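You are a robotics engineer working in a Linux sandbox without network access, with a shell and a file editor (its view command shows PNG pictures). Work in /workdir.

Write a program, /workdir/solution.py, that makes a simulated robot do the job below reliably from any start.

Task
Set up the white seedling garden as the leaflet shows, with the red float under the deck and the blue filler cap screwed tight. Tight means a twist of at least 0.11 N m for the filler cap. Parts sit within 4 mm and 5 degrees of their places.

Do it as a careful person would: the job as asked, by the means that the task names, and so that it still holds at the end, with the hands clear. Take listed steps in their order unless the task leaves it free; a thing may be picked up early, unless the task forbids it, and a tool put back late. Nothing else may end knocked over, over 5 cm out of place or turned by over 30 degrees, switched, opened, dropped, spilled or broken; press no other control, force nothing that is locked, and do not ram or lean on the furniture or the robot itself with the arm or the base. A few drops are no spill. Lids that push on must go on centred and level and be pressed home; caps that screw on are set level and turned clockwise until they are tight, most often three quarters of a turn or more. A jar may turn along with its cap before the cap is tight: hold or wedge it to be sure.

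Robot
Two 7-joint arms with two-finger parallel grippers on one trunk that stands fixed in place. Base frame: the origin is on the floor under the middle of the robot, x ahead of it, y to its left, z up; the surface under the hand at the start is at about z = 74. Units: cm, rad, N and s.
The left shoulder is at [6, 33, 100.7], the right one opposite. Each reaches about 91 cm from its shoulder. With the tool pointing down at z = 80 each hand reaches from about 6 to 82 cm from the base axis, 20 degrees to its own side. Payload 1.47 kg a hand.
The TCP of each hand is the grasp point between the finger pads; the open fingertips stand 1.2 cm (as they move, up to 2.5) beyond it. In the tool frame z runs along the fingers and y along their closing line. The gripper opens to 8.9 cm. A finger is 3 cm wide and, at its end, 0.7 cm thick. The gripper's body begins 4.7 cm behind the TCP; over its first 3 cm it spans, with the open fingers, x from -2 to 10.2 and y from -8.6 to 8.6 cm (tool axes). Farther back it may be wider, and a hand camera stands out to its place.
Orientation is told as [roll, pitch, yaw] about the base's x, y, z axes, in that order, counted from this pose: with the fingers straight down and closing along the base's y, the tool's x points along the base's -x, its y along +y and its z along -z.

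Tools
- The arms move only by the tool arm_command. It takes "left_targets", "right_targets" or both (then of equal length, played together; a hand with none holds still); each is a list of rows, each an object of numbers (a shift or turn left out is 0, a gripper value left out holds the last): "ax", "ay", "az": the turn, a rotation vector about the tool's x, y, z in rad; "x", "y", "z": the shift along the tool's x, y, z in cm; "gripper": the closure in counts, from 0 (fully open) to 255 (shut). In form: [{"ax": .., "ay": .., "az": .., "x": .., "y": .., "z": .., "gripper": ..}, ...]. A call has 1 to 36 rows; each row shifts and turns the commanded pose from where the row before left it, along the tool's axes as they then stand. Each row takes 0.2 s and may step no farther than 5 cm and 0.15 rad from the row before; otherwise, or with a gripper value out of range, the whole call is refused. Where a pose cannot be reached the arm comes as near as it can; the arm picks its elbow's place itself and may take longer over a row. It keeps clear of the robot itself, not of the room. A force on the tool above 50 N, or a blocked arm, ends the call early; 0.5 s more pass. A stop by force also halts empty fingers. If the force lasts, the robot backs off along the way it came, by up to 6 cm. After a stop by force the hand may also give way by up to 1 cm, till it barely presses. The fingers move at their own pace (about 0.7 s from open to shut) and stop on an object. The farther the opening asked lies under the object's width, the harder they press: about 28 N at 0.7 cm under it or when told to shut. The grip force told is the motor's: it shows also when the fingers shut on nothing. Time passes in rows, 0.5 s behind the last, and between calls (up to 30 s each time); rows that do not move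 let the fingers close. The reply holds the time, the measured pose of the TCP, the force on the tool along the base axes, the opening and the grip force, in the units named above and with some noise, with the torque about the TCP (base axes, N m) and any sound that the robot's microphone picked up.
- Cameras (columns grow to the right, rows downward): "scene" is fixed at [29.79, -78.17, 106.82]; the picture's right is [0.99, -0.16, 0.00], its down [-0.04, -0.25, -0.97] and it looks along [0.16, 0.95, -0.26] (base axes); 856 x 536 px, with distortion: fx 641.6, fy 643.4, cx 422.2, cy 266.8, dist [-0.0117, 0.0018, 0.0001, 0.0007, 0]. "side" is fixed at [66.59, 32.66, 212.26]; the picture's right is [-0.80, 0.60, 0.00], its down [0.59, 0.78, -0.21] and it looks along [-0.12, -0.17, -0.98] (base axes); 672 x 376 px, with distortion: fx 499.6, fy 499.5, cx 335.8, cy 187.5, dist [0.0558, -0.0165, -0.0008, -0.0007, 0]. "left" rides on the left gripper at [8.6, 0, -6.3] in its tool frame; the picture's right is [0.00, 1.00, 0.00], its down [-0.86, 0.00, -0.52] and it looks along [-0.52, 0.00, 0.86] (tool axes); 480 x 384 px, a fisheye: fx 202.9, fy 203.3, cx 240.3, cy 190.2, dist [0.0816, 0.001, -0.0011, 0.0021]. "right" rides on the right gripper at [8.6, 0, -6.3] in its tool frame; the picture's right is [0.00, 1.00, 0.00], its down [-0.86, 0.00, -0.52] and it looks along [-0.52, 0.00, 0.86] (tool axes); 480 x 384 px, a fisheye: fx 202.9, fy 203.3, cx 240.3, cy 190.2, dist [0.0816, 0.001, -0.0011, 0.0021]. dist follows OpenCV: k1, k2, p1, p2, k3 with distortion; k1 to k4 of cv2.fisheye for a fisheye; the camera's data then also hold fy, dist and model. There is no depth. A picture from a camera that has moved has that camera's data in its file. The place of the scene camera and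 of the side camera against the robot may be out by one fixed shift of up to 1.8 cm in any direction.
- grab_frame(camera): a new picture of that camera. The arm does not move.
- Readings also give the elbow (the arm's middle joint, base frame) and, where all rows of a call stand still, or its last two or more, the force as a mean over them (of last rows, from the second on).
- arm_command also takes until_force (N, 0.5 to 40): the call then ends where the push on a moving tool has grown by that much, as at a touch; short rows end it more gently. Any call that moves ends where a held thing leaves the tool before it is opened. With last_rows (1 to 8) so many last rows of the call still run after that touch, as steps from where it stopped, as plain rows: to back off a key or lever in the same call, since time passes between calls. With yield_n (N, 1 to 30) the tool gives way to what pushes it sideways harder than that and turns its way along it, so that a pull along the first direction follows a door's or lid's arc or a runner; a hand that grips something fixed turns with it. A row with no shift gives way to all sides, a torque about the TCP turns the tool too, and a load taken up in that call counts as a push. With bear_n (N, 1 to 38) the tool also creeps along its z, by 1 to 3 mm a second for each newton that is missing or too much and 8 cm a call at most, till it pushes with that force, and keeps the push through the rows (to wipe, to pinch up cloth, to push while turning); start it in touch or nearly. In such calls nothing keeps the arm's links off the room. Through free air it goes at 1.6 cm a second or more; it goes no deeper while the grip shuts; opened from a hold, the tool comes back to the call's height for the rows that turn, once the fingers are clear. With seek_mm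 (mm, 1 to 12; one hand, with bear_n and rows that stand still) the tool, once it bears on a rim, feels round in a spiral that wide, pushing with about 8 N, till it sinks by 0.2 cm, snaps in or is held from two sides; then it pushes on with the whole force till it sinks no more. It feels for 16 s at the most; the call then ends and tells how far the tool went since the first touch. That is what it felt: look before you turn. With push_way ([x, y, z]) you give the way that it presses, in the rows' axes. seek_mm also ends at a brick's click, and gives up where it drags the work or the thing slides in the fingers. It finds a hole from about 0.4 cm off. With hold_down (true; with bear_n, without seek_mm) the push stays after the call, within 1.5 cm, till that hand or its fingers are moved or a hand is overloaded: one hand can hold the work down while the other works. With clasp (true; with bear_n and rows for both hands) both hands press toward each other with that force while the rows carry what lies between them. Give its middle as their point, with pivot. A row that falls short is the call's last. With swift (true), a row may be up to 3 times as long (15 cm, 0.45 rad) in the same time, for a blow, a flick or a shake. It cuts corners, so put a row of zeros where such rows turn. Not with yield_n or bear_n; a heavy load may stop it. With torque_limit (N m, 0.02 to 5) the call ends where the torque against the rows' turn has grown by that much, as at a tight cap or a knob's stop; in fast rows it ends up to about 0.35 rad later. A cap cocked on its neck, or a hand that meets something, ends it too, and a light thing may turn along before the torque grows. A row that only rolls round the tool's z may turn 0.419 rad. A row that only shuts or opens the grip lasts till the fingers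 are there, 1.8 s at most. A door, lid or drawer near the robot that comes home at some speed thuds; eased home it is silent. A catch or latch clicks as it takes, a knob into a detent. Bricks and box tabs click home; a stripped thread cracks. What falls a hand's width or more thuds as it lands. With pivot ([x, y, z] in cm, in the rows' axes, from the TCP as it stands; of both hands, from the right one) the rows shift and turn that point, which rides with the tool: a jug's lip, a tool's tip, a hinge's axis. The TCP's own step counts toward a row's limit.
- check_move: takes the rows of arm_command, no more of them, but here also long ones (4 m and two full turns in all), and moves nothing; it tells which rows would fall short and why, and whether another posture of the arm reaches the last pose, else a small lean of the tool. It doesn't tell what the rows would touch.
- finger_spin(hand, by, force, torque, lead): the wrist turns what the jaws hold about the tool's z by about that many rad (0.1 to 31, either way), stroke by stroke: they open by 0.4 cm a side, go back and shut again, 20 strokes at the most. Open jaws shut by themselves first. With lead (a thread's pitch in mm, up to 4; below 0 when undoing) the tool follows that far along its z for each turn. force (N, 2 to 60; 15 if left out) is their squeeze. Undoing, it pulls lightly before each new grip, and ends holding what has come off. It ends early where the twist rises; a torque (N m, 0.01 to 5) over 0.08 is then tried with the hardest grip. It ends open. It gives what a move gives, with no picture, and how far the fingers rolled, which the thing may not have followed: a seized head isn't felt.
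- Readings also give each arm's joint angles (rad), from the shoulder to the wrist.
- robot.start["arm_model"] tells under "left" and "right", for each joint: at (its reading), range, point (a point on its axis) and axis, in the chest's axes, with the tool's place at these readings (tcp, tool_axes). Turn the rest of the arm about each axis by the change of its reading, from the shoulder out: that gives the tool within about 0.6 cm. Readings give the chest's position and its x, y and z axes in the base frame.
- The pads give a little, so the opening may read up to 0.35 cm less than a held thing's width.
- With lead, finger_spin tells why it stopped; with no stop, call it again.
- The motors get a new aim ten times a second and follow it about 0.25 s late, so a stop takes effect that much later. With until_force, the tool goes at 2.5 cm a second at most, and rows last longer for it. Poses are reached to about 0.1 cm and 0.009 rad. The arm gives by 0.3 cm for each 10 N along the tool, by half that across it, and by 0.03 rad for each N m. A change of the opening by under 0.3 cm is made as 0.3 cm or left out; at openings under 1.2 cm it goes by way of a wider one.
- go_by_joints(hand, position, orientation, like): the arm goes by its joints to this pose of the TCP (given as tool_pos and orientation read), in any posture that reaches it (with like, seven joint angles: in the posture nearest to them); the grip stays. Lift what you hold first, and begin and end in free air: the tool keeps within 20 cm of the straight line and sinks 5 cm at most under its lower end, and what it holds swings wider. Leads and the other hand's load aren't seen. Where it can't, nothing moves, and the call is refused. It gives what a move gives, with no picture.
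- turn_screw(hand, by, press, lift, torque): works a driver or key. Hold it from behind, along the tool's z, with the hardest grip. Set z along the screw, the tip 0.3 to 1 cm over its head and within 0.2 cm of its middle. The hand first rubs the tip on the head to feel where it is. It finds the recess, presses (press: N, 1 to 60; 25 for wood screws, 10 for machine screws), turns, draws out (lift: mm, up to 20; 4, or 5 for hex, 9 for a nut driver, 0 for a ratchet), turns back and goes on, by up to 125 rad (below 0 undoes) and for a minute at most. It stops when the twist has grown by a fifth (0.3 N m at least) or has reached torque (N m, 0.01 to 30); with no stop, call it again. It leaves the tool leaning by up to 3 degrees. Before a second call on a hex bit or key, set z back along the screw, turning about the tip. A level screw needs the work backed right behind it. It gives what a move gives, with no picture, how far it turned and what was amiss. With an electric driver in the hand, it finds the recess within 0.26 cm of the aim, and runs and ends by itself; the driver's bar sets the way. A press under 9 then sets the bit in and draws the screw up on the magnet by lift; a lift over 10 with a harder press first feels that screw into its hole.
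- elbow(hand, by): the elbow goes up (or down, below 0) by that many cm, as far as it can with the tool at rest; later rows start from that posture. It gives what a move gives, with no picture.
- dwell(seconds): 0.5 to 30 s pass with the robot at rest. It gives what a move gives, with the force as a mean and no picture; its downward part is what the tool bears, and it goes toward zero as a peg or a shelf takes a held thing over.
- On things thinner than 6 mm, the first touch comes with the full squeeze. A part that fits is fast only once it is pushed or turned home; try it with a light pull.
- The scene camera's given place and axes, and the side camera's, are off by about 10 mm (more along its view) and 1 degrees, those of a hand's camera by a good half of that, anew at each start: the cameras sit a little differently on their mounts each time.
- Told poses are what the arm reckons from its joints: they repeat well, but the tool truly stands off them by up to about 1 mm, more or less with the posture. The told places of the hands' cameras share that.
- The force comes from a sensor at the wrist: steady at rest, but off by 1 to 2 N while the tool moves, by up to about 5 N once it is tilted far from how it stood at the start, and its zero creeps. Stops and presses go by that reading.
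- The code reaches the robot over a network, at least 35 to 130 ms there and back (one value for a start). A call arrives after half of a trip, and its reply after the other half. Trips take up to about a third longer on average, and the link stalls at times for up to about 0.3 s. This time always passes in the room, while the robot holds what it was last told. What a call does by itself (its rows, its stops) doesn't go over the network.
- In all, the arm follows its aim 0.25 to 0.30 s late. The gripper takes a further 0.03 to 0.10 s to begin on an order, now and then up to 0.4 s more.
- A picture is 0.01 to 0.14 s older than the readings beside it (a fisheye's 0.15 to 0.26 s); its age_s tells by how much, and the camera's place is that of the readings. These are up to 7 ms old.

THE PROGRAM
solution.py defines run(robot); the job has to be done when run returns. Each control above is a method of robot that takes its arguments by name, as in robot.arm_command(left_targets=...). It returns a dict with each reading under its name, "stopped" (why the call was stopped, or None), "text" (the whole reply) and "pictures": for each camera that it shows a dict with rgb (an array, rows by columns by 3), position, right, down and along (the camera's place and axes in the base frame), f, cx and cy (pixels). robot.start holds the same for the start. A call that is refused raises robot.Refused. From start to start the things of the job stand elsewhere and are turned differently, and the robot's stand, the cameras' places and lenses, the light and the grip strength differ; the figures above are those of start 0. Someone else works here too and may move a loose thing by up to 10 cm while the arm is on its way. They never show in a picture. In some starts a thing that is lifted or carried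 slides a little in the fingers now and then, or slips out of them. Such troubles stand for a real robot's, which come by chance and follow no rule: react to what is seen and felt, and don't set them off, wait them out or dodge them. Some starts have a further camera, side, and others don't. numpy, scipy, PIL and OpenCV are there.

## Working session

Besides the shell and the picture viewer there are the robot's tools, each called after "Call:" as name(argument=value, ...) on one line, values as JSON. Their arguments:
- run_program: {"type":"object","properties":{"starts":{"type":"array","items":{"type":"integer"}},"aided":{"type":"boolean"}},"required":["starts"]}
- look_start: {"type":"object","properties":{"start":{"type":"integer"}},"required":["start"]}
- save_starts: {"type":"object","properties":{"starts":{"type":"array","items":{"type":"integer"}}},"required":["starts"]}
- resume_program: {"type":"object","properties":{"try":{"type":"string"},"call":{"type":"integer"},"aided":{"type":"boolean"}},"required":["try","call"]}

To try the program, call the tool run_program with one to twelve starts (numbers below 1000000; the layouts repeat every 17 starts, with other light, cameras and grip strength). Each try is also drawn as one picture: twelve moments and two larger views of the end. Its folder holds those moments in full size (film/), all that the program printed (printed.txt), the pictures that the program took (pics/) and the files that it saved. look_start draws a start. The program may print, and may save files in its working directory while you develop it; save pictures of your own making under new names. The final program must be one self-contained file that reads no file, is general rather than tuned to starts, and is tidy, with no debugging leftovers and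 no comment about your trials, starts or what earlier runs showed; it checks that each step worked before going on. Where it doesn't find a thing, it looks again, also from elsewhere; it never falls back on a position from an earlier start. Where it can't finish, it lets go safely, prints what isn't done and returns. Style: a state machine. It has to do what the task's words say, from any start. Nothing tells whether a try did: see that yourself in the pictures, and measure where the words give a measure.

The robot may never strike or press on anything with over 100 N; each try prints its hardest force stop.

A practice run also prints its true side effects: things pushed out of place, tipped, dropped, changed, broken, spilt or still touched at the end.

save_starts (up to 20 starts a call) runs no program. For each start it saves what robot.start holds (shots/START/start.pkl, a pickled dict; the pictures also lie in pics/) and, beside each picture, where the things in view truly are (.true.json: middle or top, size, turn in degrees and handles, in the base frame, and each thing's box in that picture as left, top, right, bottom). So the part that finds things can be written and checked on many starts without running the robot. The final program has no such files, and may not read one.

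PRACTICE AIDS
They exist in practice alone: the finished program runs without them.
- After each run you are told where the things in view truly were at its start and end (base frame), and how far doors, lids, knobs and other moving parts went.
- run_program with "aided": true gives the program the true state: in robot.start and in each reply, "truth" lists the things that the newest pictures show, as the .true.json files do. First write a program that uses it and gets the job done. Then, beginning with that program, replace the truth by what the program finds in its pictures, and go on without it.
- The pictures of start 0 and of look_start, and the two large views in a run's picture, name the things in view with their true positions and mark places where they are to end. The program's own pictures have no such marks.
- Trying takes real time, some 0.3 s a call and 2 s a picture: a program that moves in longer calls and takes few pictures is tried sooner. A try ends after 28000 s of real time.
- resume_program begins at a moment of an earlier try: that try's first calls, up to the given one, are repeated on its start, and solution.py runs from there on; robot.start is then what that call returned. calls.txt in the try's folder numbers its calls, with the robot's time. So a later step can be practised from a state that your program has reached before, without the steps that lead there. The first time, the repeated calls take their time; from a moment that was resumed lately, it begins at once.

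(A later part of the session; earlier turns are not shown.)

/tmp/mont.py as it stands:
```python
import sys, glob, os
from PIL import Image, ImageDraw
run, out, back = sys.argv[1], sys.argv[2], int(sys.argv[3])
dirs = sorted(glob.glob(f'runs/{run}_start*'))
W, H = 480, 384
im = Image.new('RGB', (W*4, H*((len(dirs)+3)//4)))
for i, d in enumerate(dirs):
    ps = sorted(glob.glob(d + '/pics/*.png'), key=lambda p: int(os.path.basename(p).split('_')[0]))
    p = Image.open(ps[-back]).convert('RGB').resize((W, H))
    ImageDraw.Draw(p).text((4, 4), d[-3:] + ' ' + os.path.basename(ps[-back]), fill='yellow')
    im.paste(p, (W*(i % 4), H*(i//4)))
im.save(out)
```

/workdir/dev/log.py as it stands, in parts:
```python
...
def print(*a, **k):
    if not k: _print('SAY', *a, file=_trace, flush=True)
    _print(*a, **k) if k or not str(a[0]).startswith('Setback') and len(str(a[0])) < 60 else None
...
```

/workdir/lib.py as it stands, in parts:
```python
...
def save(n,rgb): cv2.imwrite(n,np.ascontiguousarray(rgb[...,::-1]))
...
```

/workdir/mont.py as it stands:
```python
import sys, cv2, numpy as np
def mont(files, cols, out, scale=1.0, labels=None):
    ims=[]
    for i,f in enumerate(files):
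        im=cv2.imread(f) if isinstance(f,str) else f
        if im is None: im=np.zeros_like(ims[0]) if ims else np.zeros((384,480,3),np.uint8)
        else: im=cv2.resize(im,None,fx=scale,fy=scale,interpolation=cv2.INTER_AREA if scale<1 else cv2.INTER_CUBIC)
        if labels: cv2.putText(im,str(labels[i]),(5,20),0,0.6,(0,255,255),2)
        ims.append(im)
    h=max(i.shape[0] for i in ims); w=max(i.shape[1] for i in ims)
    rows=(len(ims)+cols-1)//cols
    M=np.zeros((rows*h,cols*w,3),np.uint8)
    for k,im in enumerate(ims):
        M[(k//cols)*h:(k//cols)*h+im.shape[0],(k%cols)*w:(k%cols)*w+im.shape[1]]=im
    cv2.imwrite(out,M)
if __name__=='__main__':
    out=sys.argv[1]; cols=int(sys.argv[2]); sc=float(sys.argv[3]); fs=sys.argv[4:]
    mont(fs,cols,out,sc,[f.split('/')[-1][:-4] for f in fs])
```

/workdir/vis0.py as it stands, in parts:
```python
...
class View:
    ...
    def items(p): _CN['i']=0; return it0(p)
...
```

View /tmp/s336.png

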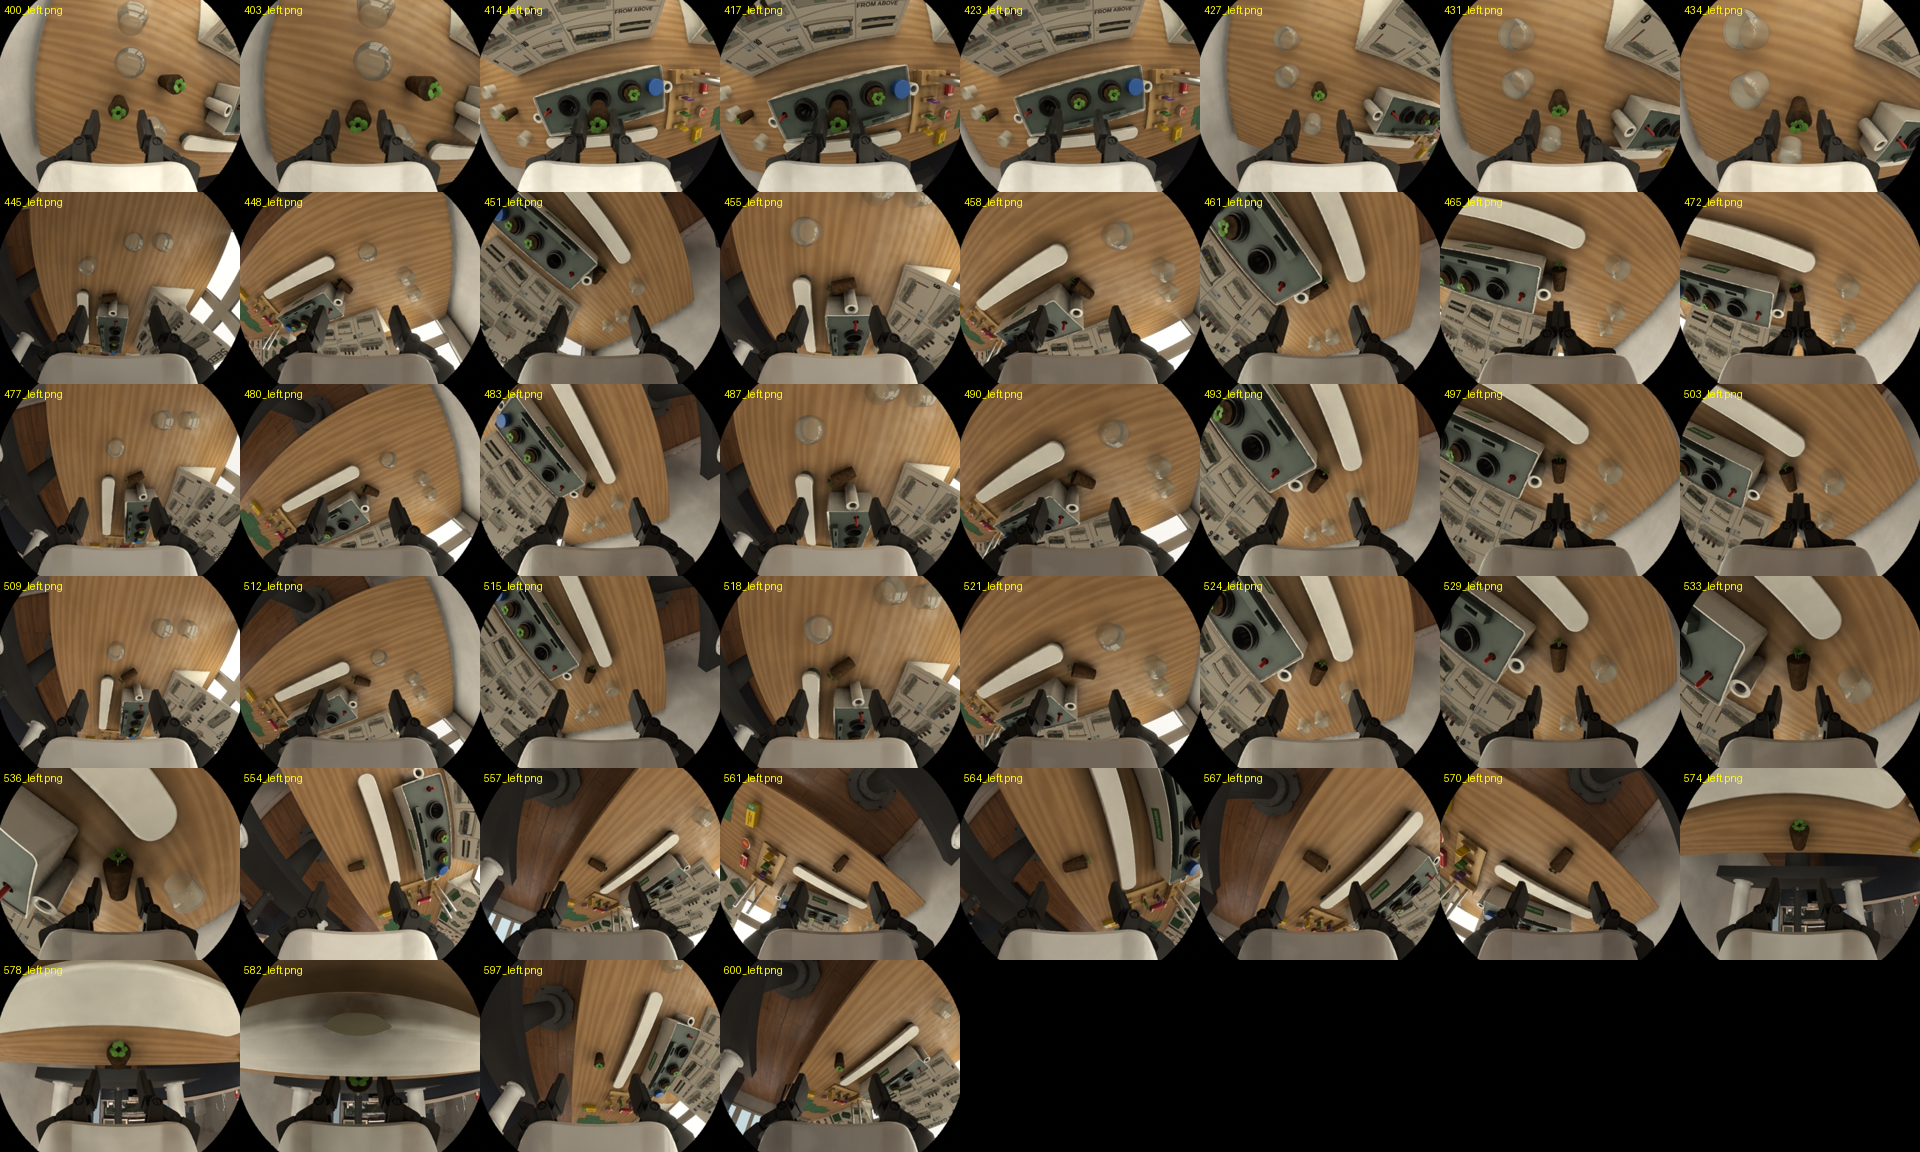

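View /tmp/s330.png

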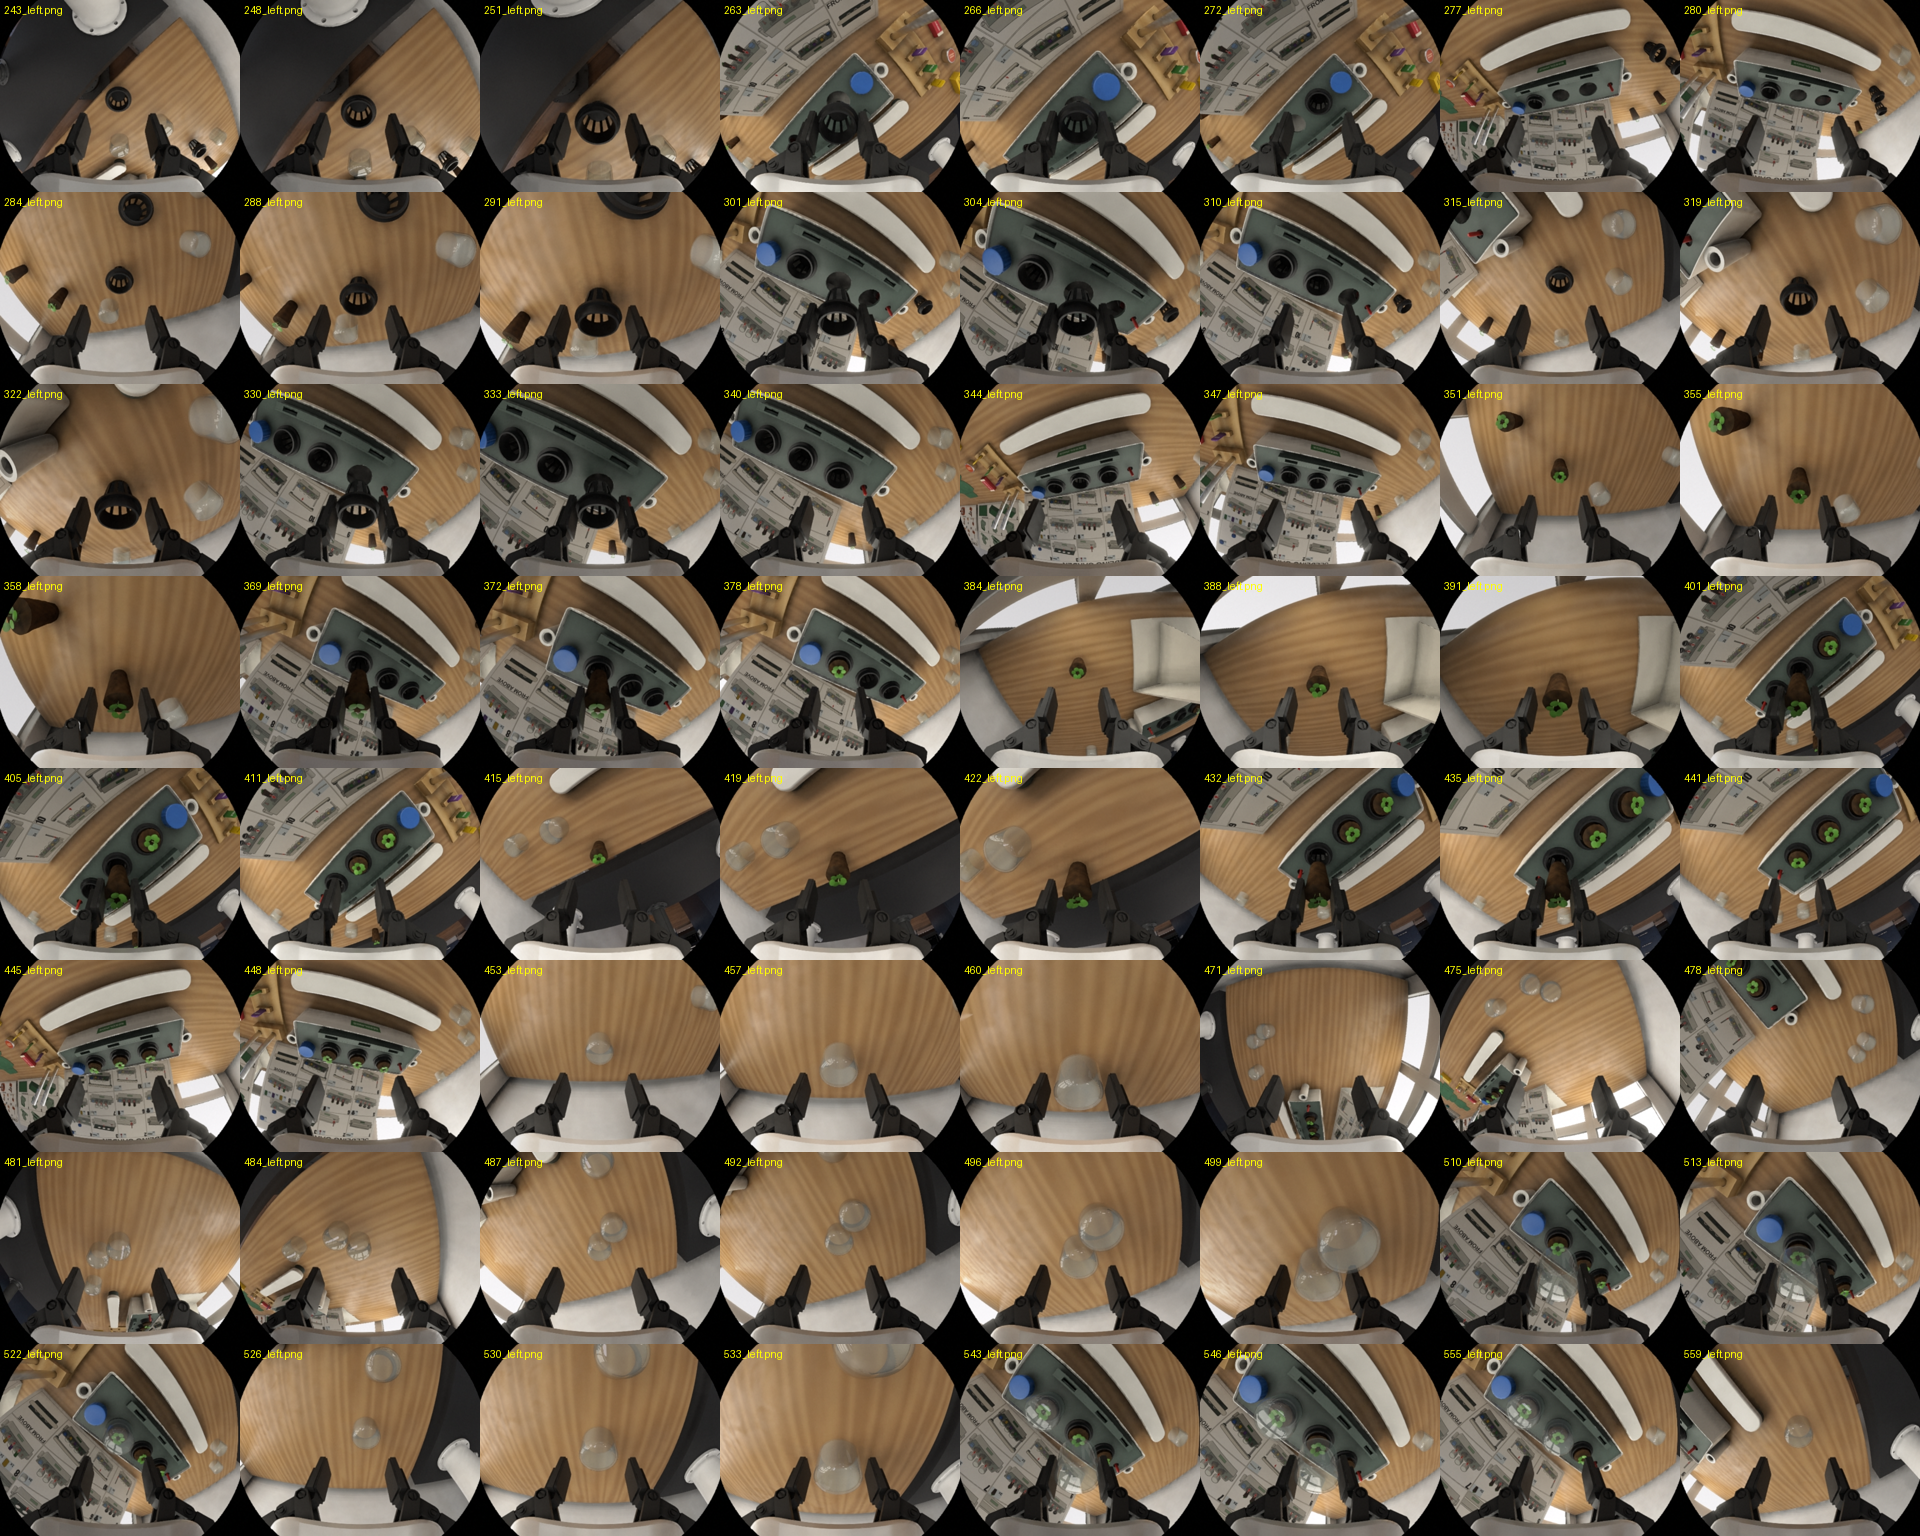

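Call:
run_program(starts=[340,341,342,343,344,345,346,347,348,349,350,351])

```text
start 340: the program ran to its end; ended at 991 s after 728 calls; force stops 0; side effects: none; picture: runs/070_start340/film.png
truly, at the start (base frame, cm): garden tank middle [57.1, -2.5, 77.5], turned 82.0 degrees; level float middle [35.6, -22.7, 78.1], turned -84.0 degrees; garden deck middle [33.3, -1.2, 75.1], turned -85.0 degrees; net cup middle [55.5, 36.4, 76.5], turned -81.0 degrees; seedling plug middle [31.8, 20.7, 76.6], turned -78.0 degrees; clear dome middle [39.5, 22.6, 76.3], turned 67.0 degrees; kale marker middle [47.8, -28.1, 77.5], turned -93.0 degrees; net cup middle [49.4, 26.0, 76.5], turned 179.0 degrees; seedling plug middle [62.0, 40.7, 76.6], turned 84.0 degrees; clear dome middle [62.8, 34.4, 76.3], turned 95.0 degrees; basil marker middle [52.8, -28.4, 77.5], turned -93.0 degrees; net cup middle [57.2, 26.1, 76.5], turned -52.0 degrees; seedling plug middle [71.7, 27.9, 76.6], turned 22.0 degrees; clear dome middle [59.0, 48.3, 76.3], turned 87.0 degrees; chard marker middle [42.9, -27.9, 77.5], turned -93.0 degrees; lamp post middle [59.6, -26.0, 83.5], turned -93.0 degrees
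truly, at the end (base frame, cm): garden tank middle [56.4, -2.4, 77.5], turned 79.0 degrees; level float middle [52.9, -14.1, 78.7], turned -143.0 degrees; garden deck middle [56.4, -2.4, 81.1], turned 79.0 degrees; net cup middle [53.8, -8.9, 79.2], turned -110.0 degrees; seedling plug middle [56.5, 4.5, 79.7], turned -90.0 degrees; clear dome middle [56.6, 4.5, 83.1], turned 57.0 degrees; kale marker middle [58.8, -9.8, 83.0], turned -101.0 degrees; net cup middle [55.3, -2.1, 79.2], turned 139.0 degrees; seedling plug middle [53.8, -8.9, 79.7], turned 43.0 degrees; clear dome middle [55.3, -2.1, 83.1], turned 53.0 degrees; basil marker middle [60.2, -3.1, 83.0], turned -100.0 degrees; net cup middle [56.6, 4.5, 79.2], turned -63.0 degrees; seedling plug middle [55.3, -2.2, 79.7], turned -6.0 degrees; clear dome middle [53.8, -8.9, 83.1], turned 10.0 degrees; chard marker middle [61.4, 3.5, 83.0], turned -101.0 degrees; lamp post middle [53.3, -18.4, 85.5], turned -86.0 degrees
The garden is set up.

start 341: the program ran to its end; ended at 1020 s after 721 calls; force stops 0; side effects: none; picture: runs/070_start341/film.png
truly, at the start (base frame, cm): garden tank middle [63.3, -11.5, 77.5], turned -89.0 degrees; level float middle [38.7, -28.8, 78.1], turned 73.0 degrees; garden deck middle [39.5, -10.0, 75.1], turned -90.0 degrees; net cup middle [37.3, 21.5, 76.5], turned -102.0 degrees; seedling plug middle [38.4, 12.4, 76.6], turned 114.0 degrees; clear dome middle [38.7, 37.7, 76.3], turned -8.0 degrees; kale marker middle [52.6, -38.5, 77.5], turned -86.0 degrees; net cup middle [57.5, 26.4, 76.5], turned -126.0 degrees; seedling plug middle [32.2, 9.4, 76.6], turned -176.0 degrees; clear dome middle [45.9, 27.5, 76.3], turned 3.0 degrees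; basil marker middle [57.6, -38.2, 77.5], turned -86.0 degrees; net cup middle [60.2, 13.4, 76.5], turned -74.0 degrees; seedling plug middle [68.3, 40.6, 76.6], turned 67.0 degrees; clear dome middle [51.6, 15.1, 76.3], turned 12.0 degrees; chard marker middle [47.7, -38.8, 77.5], turned -86.0 degrees; lamp post middle [64.1, -35.1, 83.5], turned -86.0 degrees
truly, at the end (base frame, cm): garden tank middle [63.3, -11.5, 77.5], turned -89.0 degrees; level float middle [64.2, 0.7, 78.7], turned 135.0 degrees; garden deck middle [63.3, -11.5, 81.1], turned -89.0 degrees; net cup middle [64.7, -18.3, 79.2], turned 111.0 degrees; seedling plug middle [64.4, -4.8, 79.7], turned -113.0 degrees; clear dome middle [64.6, -18.4, 83.1], turned -142.0 degrees; kale marker middle [59.4, -4.8, 83.0], turned -89.0 degrees; net cup middle [64.5, -11.4, 79.2], turned 144.0 degrees; seedling plug middle [64.5, -11.3, 79.7], turned 144.0 degrees; clear dome middle [64.5, -11.3, 83.1], turned 152.0 degrees; basil marker middle [59.6, -11.6, 83.0], turned -88.0 degrees; net cup middle [64.4, -4.7, 79.2], turned -88.0 degrees; seedling plug middle [64.7, -18.2, 79.7], turned -64.0 degrees; clear dome middle [64.5, -4.8, 83.1], turned 0.0 degrees; chard marker middle [59.6, -18.4, 83.0], turned -89.0 degrees; lamp post middle [63.7, -27.8, 85.5], turned -74.0 degrees
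The garden is set up.

start 342: the program ran to its end; ended at 1103 s after 744 calls; force stops 0; side effects: none; picture: runs/070_start342/film.png
truly, at the start (base frame, cm): garden tank middle [68.7, -10.6, 77.5], turned -93.0 degrees; level float middle [50.0, -27.3, 78.1], turned 56.0 degrees; garden deck middle [45.8, -7.7, 75.1], turned -89.0 degrees; net cup middle [78.5, 36.0, 76.5], turned 84.0 degrees; seedling plug middle [44.4, 29.1, 76.6], turned -170.0 degrees; clear dome middle [63.4, 19.8, 76.3], turned 75.0 degrees; kale marker middle [52.6, -35.9, 77.5], turned -91.0 degrees; net cup middle [41.3, 37.8, 76.5], turned 55.0 degrees; seedling plug middle [70.3, 16.9, 76.6], turned 82.0 degrees; clear dome middle [80.4, 13.5, 76.3], turned 56.0 degrees; basil marker middle [57.6, -35.9, 77.5], turned -91.0 degrees; net cup middle [49.1, 15.6, 76.5], turned -176.0 degrees; seedling plug middle [56.1, 26.5, 76.6], turned 116.0 degrees; clear dome middle [55.3, 38.6, 76.3], turned 85.0 degrees; chard marker middle [47.6, -35.8, 77.5], turned -91.0 degrees; lamp post middle [64.2, -33.3, 83.5], turned -91.0 degrees
truly, at the end (base frame, cm): garden tank middle [68.5, -10.5, 77.5], turned -93.0 degrees; level float middle [70.4, 1.6, 78.7], turned 9.0 degrees; garden deck middle [68.6, -10.5, 81.1], turned -93.0 degrees; net cup middle [69.9, -10.7, 79.2], turned 26.0 degrees; seedling plug middle [69.4, -17.3, 79.7], turned 51.0 degrees; clear dome middle [69.9, -10.7, 83.1], turned 26.0 degrees; kale marker middle [65.1, -3.5, 83.0], turned -93.0 degrees; net cup middle [69.4, -17.4, 79.2], turned -64.0 degrees; seedling plug middle [70.3, -3.9, 79.7], turned 7.0 degrees; clear dome middle [70.3, -3.8, 83.1], turned 23.0 degrees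; basil marker middle [64.8, -10.3, 83.0], turned -93.0 degrees; net cup middle [70.3, -3.8, 79.2], turned 103.0 degrees; seedling plug middle [69.9, -10.8, 79.7], turned -99.0 degrees; clear dome middle [69.3, -17.4, 83.1], turned -53.0 degrees; chard marker middle [64.4, -17.1, 83.0], turned -93.0 degrees; lamp post middle [67.6, -26.8, 85.5], turned -78.0 degrees
Setback: the post seems to have slid in the fingers
The garden is set up.

start 343: the program ran to its end; ended at 1140 s after 769 calls; force stops 0; side effects: none; picture: runs/070_start343/film.png
truly, at the start (base frame, cm): garden tank middle [67.4, -6.4, 77.5], turned -98.0 degrees; level float middle [43.9, -24.7, 78.1], turned 142.0 degrees; garden deck middle [42.6, -2.8, 75.1], turned -91.0 degrees; net cup middle [46.6, 18.3, 76.5], turned -80.0 degrees; seedling plug middle [47.7, 30.0, 76.6], turned -159.0 degrees; clear dome middle [44.0, 41.7, 76.3], turned 122.0 degrees; kale marker middle [56.0, -34.5, 77.5], turned -92.0 degrees; net cup middle [40.0, 29.0, 76.5], turned 166.0 degrees; seedling plug middle [62.2, 30.2, 76.6], turned -37.0 degrees; clear dome middle [55.5, 45.7, 76.3], turned -114.0 degrees; basil marker middle [61.0, -34.6, 77.5], turned -92.0 degrees; net cup middle [64.7, 20.0, 76.5], turned -91.0 degrees; seedling plug middle [75.8, 25.6, 76.6], turned 69.0 degrees; clear dome middle [82.6, 34.4, 76.3], turned 125.0 degrees; chard marker middle [51.0, -34.4, 77.5], turned -92.0 degrees; lamp post middle [67.6, -32.1, 83.5], turned -92.0 degrees
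truly, at the end (base frame, cm): garden tank middle [67.4, -6.4, 77.5], turned -98.0 degrees; level float middle [70.3, 5.4, 78.7], turned 89.0 degrees; garden deck middle [67.5, -6.4, 81.1], turned -98.0 degrees; net cup middle [68.7, -6.6, 79.2], turned -158.0 degrees; seedling plug middle [67.8, -13.3, 79.7], turned -97.0 degrees; clear dome middle [68.6, -6.5, 83.1], turned -67.0 degrees; kale marker middle [64.7, 0.9, 83.0], turned -98.0 degrees; net cup middle [67.8, -13.3, 79.2], turned 12.0 degrees; seedling plug middle [68.7, -6.7, 79.7], turned 26.0 degrees; clear dome middle [67.8, -13.2, 83.1], turned 102.0 degrees; basil marker middle [63.7, -5.9, 83.0], turned -98.0 degrees; net cup middle [69.5, 0.1, 79.2], turned -110.0 degrees; seedling plug middle [69.4, 0.2, 79.7], turned 78.0 degrees; clear dome middle [69.5, 0.1, 83.1], turned 73.0 degrees; chard marker middle [62.8, -12.7, 83.0], turned -98.0 degrees; lamp post middle [65.2, -22.6, 85.5], turned -83.0 degrees
Setback: the net cup seems to have slid in the fingers
The garden is set up.

start 344: the program ran to its end; ended at 1109 s after 748 calls; force stops 0; side effects: none; picture: runs/070_start344/film.png
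truly, at the start (base frame, cm): garden tank middle [62.9, 3.6, 77.5], turned -84.0 degrees; level float middle [34.9, -14.3, 78.1], turned 172.0 degrees; garden deck middle [38.8, 7.3, 75.1], turned -91.0 degrees; net cup middle [43.2, 28.5, 76.5], turned -95.0 degrees; seedling plug middle [48.7, 37.7, 76.6], turned 138.0 degrees; clear dome middle [34.6, 33.6, 76.3], turned 69.0 degrees; kale marker middle [52.9, -21.5, 77.5], turned -94.0 degrees; net cup middle [57.5, 31.0, 76.5], turned -62.0 degrees; seedling plug middle [70.3, 31.3, 76.6], turned -143.0 degrees; clear dome middle [76.3, 42.7, 76.3], turned 78.0 degrees; basil marker middle [57.9, -21.8, 77.5], turned -94.0 degrees; net cup middle [49.9, 48.8, 76.5], turned -36.0 degrees; seedling plug middle [61.9, 39.8, 76.6], turned 109.0 degrees; clear dome middle [36.4, 53.1, 76.3], turned -147.0 degrees; chard marker middle [47.9, -21.2, 77.5], turned -94.0 degrees; lamp post middle [64.7, -19.5, 83.5], turned -94.0 degrees
truly, at the end (base frame, cm): garden tank middle [62.9, 3.6, 77.5], turned -84.0 degrees; level float middle [62.9, 15.8, 78.7], turned -132.0 degrees; garden deck middle [62.9, 3.6, 81.1], turned -84.0 degrees; net cup middle [64.1, 3.7, 79.2], turned -132.0 degrees; seedling plug middle [64.8, -3.1, 79.7], turned 129.0 degrees; clear dome middle [64.1, 3.7, 83.1], turned 45.0 degrees; kale marker middle [58.5, 10.0, 83.0], turned -84.0 degrees; net cup middle [63.5, 10.4, 79.2], turned -87.0 degrees; seedling plug middle [63.4, 10.4, 79.7], turned -176.0 degrees; clear dome middle [63.4, 10.4, 83.1], turned 53.0 degrees; basil marker middle [59.1, 3.2, 83.0], turned -84.0 degrees; net cup middle [64.7, -3.1, 79.2], turned -54.0 degrees; seedling plug middle [64.0, 3.8, 79.7],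 turned 61.0 degrees; clear dome middle [64.7, -3.2, 83.1], turned 157.0 degrees; chard marker middle [59.8, -3.5, 83.0], turned -84.0 degrees; lamp post middle [64.5, -12.6, 85.5], turned -84.0 degrees
Setback: the plug isn't where it was
The garden is set up.

start 345: the program ran to its end; ended at 1000 s after 718 calls; force stops 0; side effects: none; picture: runs/070_start345/film.png
truly, at the start (base frame, cm): garden tank middle [66.8, -1.6, 77.5], turned -86.0 degrees; level float middle [45.9, -18.6, 78.1], turned 153.0 degrees; garden deck middle [43.9, 0.1, 75.1], turned -89.0 degrees; net cup middle [42.3, 26.0, 76.5], turned -83.0 degrees; seedling plug middle [58.1, 44.4, 76.6], turned 26.0 degrees; clear dome middle [56.0, 30.9, 76.3], turned -2.0 degrees; kale marker middle [57.3, -28.2, 77.5], turned -82.0 degrees; net cup middle [52.2, 21.6, 76.5], turned -67.0 degrees; seedling plug middle [41.7, 37.8, 76.6], turned -113.0 degrees; clear dome middle [66.4, 38.6, 76.3], turned 50.0 degrees; basil marker middle [62.2, -27.5, 77.5], turned -82.0 degrees; net cup middle [70.2, 22.8, 76.5], turned 50.0 degrees; seedling plug middle [44.4, 51.2, 76.6], turned 32.0 degrees; clear dome middle [84.5, 36.1, 76.3], turned -87.0 degrees; chard marker middle [52.3, -28.9, 77.5], turned -82.0 degrees; lamp post middle [68.4, -23.9, 83.5], turned -82.0 degrees
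truly, at the end (base frame, cm): garden tank middle [66.9, -1.6, 77.5], turned -86.0 degrees; level float middle [67.2, 10.5, 78.7], turned -173.0 degrees; garden deck middle [66.9, -1.7, 81.1], turned -86.0 degrees; net cup middle [68.7, -8.3, 79.2], turned -16.0 degrees; seedling plug middle [67.7, 5.3, 79.7], turned -17.0 degrees; clear dome middle [67.7, 5.3, 83.1], turned -27.0 degrees; kale marker middle [62.7, 4.9, 83.0], turned -86.0 degrees; net cup middle [68.2, -1.5, 79.2], turned -64.0 degrees; seedling plug middle [68.2, -1.6, 79.7], turned -29.0 degrees; clear dome middle [68.2, -1.5, 83.1], turned 8.0 degrees; basil marker middle [63.1, -1.9, 83.0], turned -86.0 degrees; net cup middle [67.7, 5.3, 79.2], turned 35.0 degrees; seedling plug middle [68.7, -8.4, 79.7], turned -56.0 degrees; clear dome middle [68.8, -8.3, 83.1], turned -128.0 degrees; chard marker middle [63.6, -8.7, 83.0], turned -86.0 degrees; lamp post middle [68.1, -17.9, 85.5], turned -71.0 degrees
The garden is set up.

start 346: the program ran to its end; ended at 1244 s after 857 calls; force stops 0; side effects: none; picture: runs/070_start346/film.png
truly, at the start (base frame, cm): garden tank middle [73.2, 4.8, 77.5], turned -90.0 degrees; level float middle [45.2, -14.5, 78.1], turned -16.0 degrees; garden deck middle [50.7, 5.2, 75.1], turned -83.0 degrees; net cup middle [49.5, 33.4, 76.5], turned -163.0 degrees; seedling plug middle [52.9, 56.2, 76.6], turned -163.0 degrees; clear dome middle [65.2, 38.3, 76.3], turned -80.0 degrees; kale marker middle [59.3, -20.3, 77.5], turned -92.0 degrees; net cup middle [84.1, 43.4, 76.5], turned -158.0 degrees; seedling plug middle [73.4, 36.9, 76.6], turned -158.0 degrees; clear dome middle [53.3, 24.9, 76.3], turned 7.0 degrees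; basil marker middle [64.3, -20.5, 77.5], turned -92.0 degrees; net cup middle [74.3, 27.5, 76.5], turned 96.0 degrees; seedling plug middle [64.8, 31.2, 76.6], turned -88.0 degrees; clear dome middle [54.6, 46.1, 76.3], turned 119.0 degrees; chard marker middle [54.3, -20.2, 77.5], turned -92.0 degrees; lamp post middle [71.0, -18.0, 83.5], turned -92.0 degrees
truly, at the end (base frame, cm): garden tank middle [73.3, 4.7, 77.5], turned -90.0 degrees; level float middle [74.5, 16.9, 78.7], turned -62.0 degrees; garden deck middle [73.3, 4.8, 81.1], turned -90.0 degrees; net cup middle [74.6, 4.7, 79.2], turned 109.0 degrees; seedling plug middle [74.6, -2.1, 79.7], turned 71.0 degrees; clear dome middle [74.5, 4.7, 83.1], turned -21.0 degrees; kale marker middle [69.5, 11.5, 83.0], turned -90.0 degrees; net cup middle [74.6, -2.1, 79.2], turned 151.0 degrees; seedling plug middle [74.5, 4.6, 79.7], turned -126.0 degrees; clear dome middle [74.4, 11.6, 83.1], turned -2.0 degrees; basil marker middle [69.6, 4.8, 83.0], turned -89.0 degrees; net cup middle [74.5, 11.6, 79.2], turned 62.0 degrees; seedling plug middle [74.4, 11.5, 79.7], turned 2.0 degrees; clear dome middle [74.6, -2.1, 83.1], turned 179.0 degrees; chard marker middle [69.6, -2.1, 83.0], turned -90.0 degrees; lamp post middle [73.3, -11.6, 85.5], turned -105.0 degrees
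Setback: the deck didn't come along
Setback: the net cup seems to have slid in the fingers
Setback: the green marker didn't come along
The garden is set up.

start 347: the program ran to its end; ended at 1196 s after 822 calls; force stops 0; side effects: none; picture: runs/070_start347/film.png
truly, at the start (base frame, cm): garden tank middle [51.8, -9.8, 77.5], turned -86.0 degrees; level float middle [32.2, -36.8, 78.1], turned -26.0 degrees; garden deck middle [28.8, -13.9, 75.1], turned -89.0 degrees; net cup middle [23.2, 21.9, 76.5], turned -30.0 degrees; seedling plug middle [24.2, 7.1, 76.6], turned 22.0 degrees; clear dome middle [32.6, 12.7, 76.3], turned 173.0 degrees; kale marker middle [44.6, -37.8, 77.5], turned -84.0 degrees; net cup middle [47.0, 16.5, 76.5], turned -113.0 degrees; seedling plug middle [76.5, 18.6, 76.6], turned 75.0 degrees; clear dome middle [36.1, 24.0, 76.3], turned 157.0 degrees; basil marker middle [49.6, -37.3, 77.5], turned -84.0 degrees; net cup middle [52.5, 27.4, 76.5], turned 123.0 degrees; seedling plug middle [67.9, 28.3, 76.6], turned 134.0 degrees; clear dome middle [57.6, 35.9, 76.3], turned 8.0 degrees; chard marker middle [39.7, -38.3, 77.5], turned -84.0 degrees; lamp post middle [55.9, -33.9, 83.5], turned -84.0 degrees
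truly, at the end (base frame, cm): garden tank middle [51.9, -9.9, 77.5], turned -86.0 degrees; level float middle [52.3, 2.4, 78.7], turned 53.0 degrees; garden deck middle [51.9, -9.8, 81.1], turned -86.0 degrees; net cup middle [53.5, -16.5, 79.2], turned 153.0 degrees; seedling plug middle [52.6, -2.9, 79.7], turned 17.0 degrees; clear dome middle [52.6, -3.0, 83.1], turned 161.0 degrees; kale marker middle [47.7, -3.3, 83.0], turned -86.0 degrees; net cup middle [52.7, -2.9, 79.2], turned -137.0 degrees; seedling plug middle [53.2, -9.8, 79.7], turned 49.0 degrees; clear dome middle [53.1, -9.8, 83.1], turned 116.0 degrees; basil marker middle [48.1, -10.1, 83.0], turned -86.0 degrees; net cup middle [53.2, -9.7, 79.2], turned 77.0 degrees; seedling plug middle [53.5, -16.6, 79.7], turned 78.0 degrees; clear dome middle [53.5, -16.5, 83.1], turned -33.0 degrees; chard marker middle [48.5, -16.9, 83.0], turned -87.0 degrees; lamp post middle [52.9, -26.1, 85.5], turned -71.0 degrees
Setback: the deck didn't come along
Setback: the net cup seems to have slid in the fingers
The garden is set up.

start 348: the program ran to its end; ended at 1131 s after 787 calls; force stops 0; side effects: none; picture: runs/070_start348/film.png
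truly, at the start (base frame, cm): garden tank middle [64.6, -6.9, 77.5], turned -91.0 degrees; level float middle [46.4, -31.0, 78.1], turned 65.0 degrees; garden deck middle [42.3, -5.5, 75.1], turned -90.0 degrees; net cup middle [46.4, 18.4, 76.5], turned 6.0 degrees; seedling plug middle [45.0, 25.1, 76.6], turned 8.0 degrees; clear dome middle [42.7, 36.8, 76.3], turned -149.0 degrees; kale marker middle [57.0, -34.5, 77.5], turned -89.0 degrees; net cup middle [62.3, 21.4, 76.5], turned -140.0 degrees; seedling plug middle [39.1, 26.4, 76.6], turned -36.0 degrees; clear dome middle [78.4, 28.5, 76.3], turned 18.0 degrees; basil marker middle [62.0, -34.4, 77.5], turned -89.0 degrees; net cup middle [51.6, 42.5, 76.5], turned -88.0 degrees; seedling plug middle [58.0, 34.0, 76.6], turned 71.0 degrees; clear dome middle [84.3, 37.8, 76.3], turned -96.0 degrees; chard marker middle [52.0, -34.6, 77.5], turned -89.0 degrees; lamp post middle [68.5, -31.6, 83.5], turned -89.0 degrees
truly, at the end (base frame, cm): garden tank middle [64.7, -6.9, 77.5], turned -90.0 degrees; level float middle [65.8, 5.2, 78.7], turned 49.0 degrees; garden deck middle [64.7, -7.0, 81.1], turned -90.0 degrees; net cup middle [65.9, -7.1, 79.2], turned 97.0 degrees; seedling plug middle [66.0, -0.2, 79.7], turned -4.0 degrees; clear dome middle [65.9, -13.8, 83.1], turned -134.0 degrees; kale marker middle [60.9, -0.2, 83.0], turned -90.0 degrees; net cup middle [66.0, -0.2, 79.2], turned -157.0 degrees; seedling plug middle [65.8, -7.1, 79.7], turned 29.0 degrees; clear dome middle [65.9, -0.2, 83.1], turned -12.0 degrees; basil marker middle [61.0, -7.0, 83.0], turned -90.0 degrees; net cup middle [65.9, -13.8, 79.2], turned 120.0 degrees; seedling plug middle [66.0, -13.8, 79.7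], turned 158.0 degrees; clear dome middle [65.9, -7.1, 83.1], turned -143.0 degrees; chard marker middle [60.9, -13.8, 83.0], turned -90.0 degrees; lamp post middle [64.5, -23.2, 85.5], turned -75.0 degrees
Setback: the plug isn't where it was
Setback: the post seems to have slid in the fingers
The garden is set up.

start 349: the program ran to its end; ended at 978 s after 721 calls; force stops 0; side effects: none; picture: runs/070_start349/film.png
truly, at the start (base frame, cm): garden tank middle [56.8, -7.5, 77.5], turned -93.0 degrees; level float middle [30.8, -29.3, 78.1], turned 46.0 degrees; garden deck middle [34.5, -10.0, 75.1], turned -90.0 degrees; net cup middle [28.7, 16.0, 76.5], turned -47.0 degrees; seedling plug middle [32.5, 23.6, 76.6], turned -145.0 degrees; clear dome middle [47.9, 22.6, 76.3], turned -111.0 degrees; kale marker middle [49.0, -37.7, 77.5], turned -90.0 degrees; net cup middle [45.5, 14.0, 76.5], turned -90.0 degrees; seedling plug middle [37.1, 14.1, 76.6], turned -168.0 degrees; clear dome middle [47.8, 39.3, 76.3], turned -32.0 degrees; basil marker middle [54.0, -37.8, 77.5], turned -90.0 degrees; net cup middle [73.6, 33.3, 76.5], turned -16.0 degrees; seedling plug middle [55.4, 36.3, 76.6], turned -73.0 degrees; clear dome middle [58.0, 17.2, 76.3], turned 90.0 degrees; chard marker middle [44.0, -37.7, 77.5], turned -90.0 degrees; lamp post middle [60.6, -35.1, 83.5], turned -90.0 degrees
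truly, at the end (base frame, cm): garden tank middle [56.9, -7.5, 77.5], turned -93.0 degrees; level float middle [58.7, 4.6, 78.7], turned 103.0 degrees; garden deck middle [56.9, -7.6, 81.1], turned -93.0 degrees; net cup middle [58.1, -7.7, 79.2], turned 14.0 degrees; seedling plug middle [58.0, -7.8, 79.7], turned -174.0 degrees; clear dome middle [58.0, -7.7, 83.1], turned -157.0 degrees; kale marker middle [53.4, -0.6, 83.0], turned -92.0 degrees; net cup middle [58.5, -0.9, 79.2], turned -92.0 degrees; seedling plug middle [58.5, -0.9, 79.7], turned -171.0 degrees; clear dome middle [57.7, -14.5, 83.1], turned 175.0 degrees; basil marker middle [53.1, -7.4, 83.0], turned -92.0 degrees; net cup middle [57.8, -14.5, 79.2], turned -153.0 degrees; seedling plug middle [57.9, -14.5, 79.7], turned 150.0 degrees; clear dome middle [58.4, -0.8, 83.1], turned 73.0 degrees; chard marker middle [52.8, -14.2, 83.0], turned -92.0 degrees; lamp post middle [56.1, -23.8, 85.5], turned -78.0 degrees
The garden is set up.

start 350: the program ran to its end; ended at 1049 s after 746 calls; force stops 0; side effects: none; picture: runs/070_start350/film.png
truly, at the start (base frame, cm): garden tank middle [63.3, -11.2, 77.5], turned -84.0 degrees; level float middle [39.1, -40.2, 78.1], turned 135.0 degrees; garden deck middle [38.7, -7.1, 75.1], turned -89.0 degrees; net cup middle [35.3, 16.5, 76.5], turned 53.0 degrees; seedling plug middle [44.0, 14.4, 76.6], turned -88.0 degrees; clear dome middle [39.0, 36.0, 76.3], turned 127.0 degrees; kale marker middle [52.9, -38.5, 77.5], turned -80.0 degrees; net cup middle [49.1, 26.0, 76.5], turned -172.0 degrees; seedling plug middle [50.0, 33.7, 76.6], turned -68.0 degrees; clear dome middle [75.5, 34.4, 76.3], turned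 -46.0 degrees; basil marker middle [57.8, -37.6, 77.5], turned -80.0 degrees; net cup middle [58.0, 16.6, 76.5], turned 5.0 degrees; seedling plug middle [67.5, 21.0, 76.6], turned -15.0 degrees; clear dome middle [62.5, 28.3, 76.3], turned 39.0 degrees; chard marker middle [47.9, -39.4, 77.5], turned -80.0 degrees; lamp post middle [63.8, -33.8, 83.5], turned -80.0 degrees
truly, at the end (base frame, cm): garden tank middle [63.1, -11.2, 77.5], turned -84.0 degrees; level float middle [63.1, 1.1, 78.7], turned 125.0 degrees; garden deck middle [63.2, -11.1, 81.1], turned -84.0 degrees; net cup middle [64.3, -11.0, 79.2], turned -54.0 degrees; seedling plug middle [64.2, -11.0, 79.7], turned -177.0 degrees; clear dome middle [65.1, -17.8, 83.1], turned -2.0 degrees; kale marker middle [58.7, -4.8, 83.0], turned -84.0 degrees; net cup middle [65.1, -17.8, 79.2], turned 41.0 degrees; seedling plug middle [65.1, -17.7, 79.7], turned 151.0 degrees; clear dome middle [64.2, -11.0, 83.1], turned -100.0 degrees; basil marker middle [59.4, -11.6, 83.0], turned -84.0 degrees; net cup middle [63.7, -4.2, 79.2], turned -2.0 degrees; seedling plug middle [63.7, -4.2, 79.7], turned -39.0 degrees; clear dome middle [63.7, -4.2, 83.1], turned -1.0 degrees; chard marker middle [60.1, -18.3, 83.0], turned -84.0 degrees; lamp post middle [64.8, -27.3, 85.5], turned -69.0 degrees
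Setback: the net cup seems to have slid in the fingers
The garden is set up.

start 351: the program ran to its end; ended at 1118 s after 752 calls; force stops 0; side effects: none; picture: runs/070_start351/film.png
truly, at the start (base frame, cm): garden tank middle [68.5, 5.6, 77.5], turned -85.0 degrees; level float middle [47.8, -23.5, 78.1], turned -86.0 degrees; garden deck middle [44.0, 0.0, 75.1], turned 88.0 degrees; net cup middle [70.9, 29.6, 76.5], turned -70.0 degrees; seedling plug middle [65.7, 44.8, 76.6], turned 165.0 degrees; clear dome middle [51.2, 44.1, 76.3], turned 73.0 degrees; kale marker middle [58.6, -22.2, 77.5], turned -85.0 degrees; net cup middle [42.6, 28.0, 76.5], turned -80.0 degrees; seedling plug middle [44.4, 20.9, 76.6], turned -165.0 degrees; clear dome middle [41.3, 40.3, 76.3], turned 61.0 degrees; basil marker middle [63.6, -21.7, 77.5], turned -85.0 degrees; net cup middle [72.4, 52.9, 76.5], turned 92.0 degrees; seedling plug middle [52.6, 32.2, 76.6], turned 17.0 degrees; clear dome middle [57.6, 52.4, 76.3], turned 107.0 degrees; chard marker middle [53.6, -22.6, 77.5], turned -85.0 degrees; lamp post middle [69.9, -18.5, 83.5], turned -85.0 degrees
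truly, at the end (base frame, cm): garden tank middle [68.5, 5.5, 77.5], turned -85.0 degrees; level float middle [68.7, 17.8, 78.7], turned -58.0 degrees; garden deck middle [68.5, 5.5, 81.1], turned -85.0 degrees; net cup middle [69.2, 12.3, 79.2], turned -78.0 degrees; seedling plug middle [70.2, -1.3, 79.7], turned -124.0 degrees; clear dome middle [69.1, 12.3, 83.1], turned 34.0 degrees; kale marker middle [64.2, 12.0, 83.0], turned -85.0 degrees; net cup middle [69.7, 5.5, 79.2], turned -48.0 degrees; seedling plug middle [69.2, 12.4, 79.7], turned -160.0 degrees; clear dome middle [69.7, 5.5, 83.1], turned 5.0 degrees; basil marker middle [64.8, 5.1, 83.0], turned 94.0 degrees; net cup middle [70.3, -1.3, 79.2], turned 22.0 degrees; seedling plug middle [69.8, 5.5, 79.7], turned 123.0 degrees; clear dome middle [70.3, -1.3, 83.1], turned 97.0 degrees; chard marker middle [65.4, -1.5, 83.0], turned -85.0 degrees; lamp post middle [69.8, -10.7, 85.5], turned -70.0 degrees
Setback: the deck seems to have slid in the fingers
The garden is set up.
```

```bash
cd /workdir; md5sum solution.py solution_068.py runs/070_start351/solution.py; python3 - <<'EOF'
import numpy as np
D = {
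340:[(56.4,-2.4,79),(52.9,-14.1),(56.4,-2.4),(53.8,-8.9),(55.3,-2.1),(56.6,4.5),(56.5,4.5),(53.8,-8.9),(55.3,-2.2),(56.6,4.5),(55.3,-2.1),(53.8,-8.9),(58.8,-9.8),(60.2,-3.1),(61.4,3.5),(53.3,-18.4)],
341:[(63.3,-11.5,-89),(64.2,0.7),(63.3,-11.5),(64.7,-18.3),(64.5,-11.4),(64.4,-4.7),(64.4,-4.8),(64.5,-11.3),(64.7,-18.2),(64.6,-18.4),(64.5,-11.3),(64.5,-4.8),(59.4,-4.8),(59.6,-11.6),(59.6,-18.4),(63.7,-27.8)],
342:[(68.5,-10.5,-93),(70.4,1.6),(68.6,-10.5),(69.9,-10.7),(69.4,-17.4),(70.3,-3.8),(69.4,-17.3),(70.3,-3.9),(69.9,-10.8),(69.9,-10.7),(70.3,-3.8),(69.3,-17.4),(65.1,-3.5),(64.8,-10.3),(64.4,-17.1),(67.6,-26.8)],
343:[(67.4,-6.4,-98),(70.3,5.4),(67.5,-6.4),(68.7,-6.6),(67.8,-13.3),(69.5,0.1),(67.8,-13.3),(68.7,-6.7),(69.4,0.2),(68.6,-6.5),(67.8,-13.2),(69.5,0.1),(64.7,0.9),(63.7,-5.9),(62.8,-12.7),(65.2,-22.6)],
344:[(62.9,3.6,-84),(62.9,15.8),(62.9,3.6),(64.1,3.7),(63.5,10.4),(64.7,-3.1),(64.8,-3.1),(63.4,10.4),(64.0,3.8),(64.1,3.7),(63.4,10.4),(64.7,-3.2),(58.5,10.0),(59.1,3.2),(59.8,-3.5),(64.5,-12.6)],
345:[(66.9,-1.6,-86),(67.2,10.5),(66.9,-1.7),(68.7,-8.3),(68.2,-1.5),(67.7,5.3),(67.7,5.3),(68.2,-1.6),(68.7,-8.4),(67.7,5.3),(68.2,-1.5),(68.8,-8.3),(62.7,4.9),(63.1,-1.9),(63.6,-8.7),(68.1,-17.9)],
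346:[(73.3,4.7,-90),(74.5,16.9),(73.3,4.8),(74.6,4.7),(74.6,-2.1),(74.5,11.6),(74.6,-2.1),(74.5,4.6),(74.4,11.5),(74.5,4.7),(74.4,11.6),(74.6,-2.1),(69.5,11.5),(69.6,4.8),(69.6,-2.1),(73.3,-11.6)],
347:[(51.9,-9.9,-86),(52.3,2.4),(51.9,-9.8),(53.5,-16.5),(52.7,-2.9),(53.2,-9.7),(52.6,-2.9),(53.2,-9.8),(53.5,-16.6),(52.6,-3.0),(53.1,-9.8),(53.5,-16.5),(47.7,-3.3),(48.1,-10.1),(48.5,-16.9),(52.9,-26.1)],
348:[(64.7,-6.9,-90),(65.8,5.2),(64.7,-7.0),(65.9,-7.1),(66.0,-0.2),(65.9,-13.8),(66.0,-0.2),(65.8,-7.1),(66.0,-13.8),(65.9,-13.8),(65.9,-0.2),(65.9,-7.1),(60.9,-0.2),(61.0,-7.0),(60.9,-13.8),(64.5,-23.2)],
349:[(56.9,-7.5,-93),(58.7,4.6),(56.9,-7.6),(58.1,-7.7),(58.5,-0.9),(57.8,-14.5),(58.0,-7.8),(58.5,-0.9),(57.9,-14.5),(58.0,-7.7),(57.7,-14.5),(58.4,-0.8),(53.4,-0.6),(53.1,-7.4),(52.8,-14.2),(56.1,-23.8)],
350:[(63.1,-11.2,-84),(63.1,1.1),(63.2,-11.1),(64.3,-11.0),(65.1,-17.8),(63.7,-4.2),(64.2,-11.0),(65.1,-17.7),(63.7,-4.2),(65.1,-17.8),(64.2,-11.0),(63.7,-4.2),(58.7,-4.8),(59.4,-11.6),(60.1,-18.3),(64.8,-27.3)],
351:[(68.5,5.5,-85),(68.7,17.8),(68.5,5.5),(69.2,12.3),(69.7,5.5),(70.3,-1.3),(70.2,-1.3),(69.2,12.4),(69.8,5.5),(69.1,12.3),(69.7,5.5),(70.3,-1.3),(64.2,12.0),(64.8,5.1),(65.4,-1.5),(69.8,-10.7)],
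}
holes=[(-6.8,1.2),(0,1.2),(6.8,1.2)]
for s,d in D.items():
    x,y,t=d[0]; t=np.radians(t); R=np.array([[np.cos(t),np.sin(t)],[-np.sin(t),np.cos(t)]])
    L=[R@(np.array(p)-(x,y)) for p in d[1:]]
    want=[[(-12.2,1.2)],[(0,0)]]+[holes]*9+[[(-6.8,-3.75)],[(0,-3.75)],[(6.8,-3.75)],[(16.3,0),(-16.3,0)]]
    e=[min(np.hypot(*(l-w)) for w in ws) for l,ws in zip(L,want)]
    print(s,'%.2f'%max(e),end='; ')
EOF
python3 /tmp/mont.py 070 /tmp/out.png 1
python3 - <<'EOF'
import glob,os
from PIL import Image
ims=[]
for d in sorted(glob.glob('/workdir/runs/069_*')+glob.glob('/workdir/runs/070_*')):
    im=Image.open(d+'/film.png').convert('RGB').crop((960,400,1280,600)); ims.append(im)
M=Image.new('RGB',(320*6,200*4))
for i,im in enumerate(ims): M.paste(im,(320*(i%6),200*(i//6)))
M.save('/tmp/ends.png')
EOF
```

```text
fad039e5c382011725814a6bbe0ce83e  solution.py
fad039e5c382011725814a6bbe0ce83e  solution_068.py
fad039e5c382011725814a6bbe0ce83e  runs/070_start351/solution.py
340 0.14; 341 0.18; 342 0.31; 343 0.19; 344 0.19; 345 0.23; 346 0.14; 347 0.16; 348 0.22; 349 0.26; 350 0.17; 351 0.16; 
```

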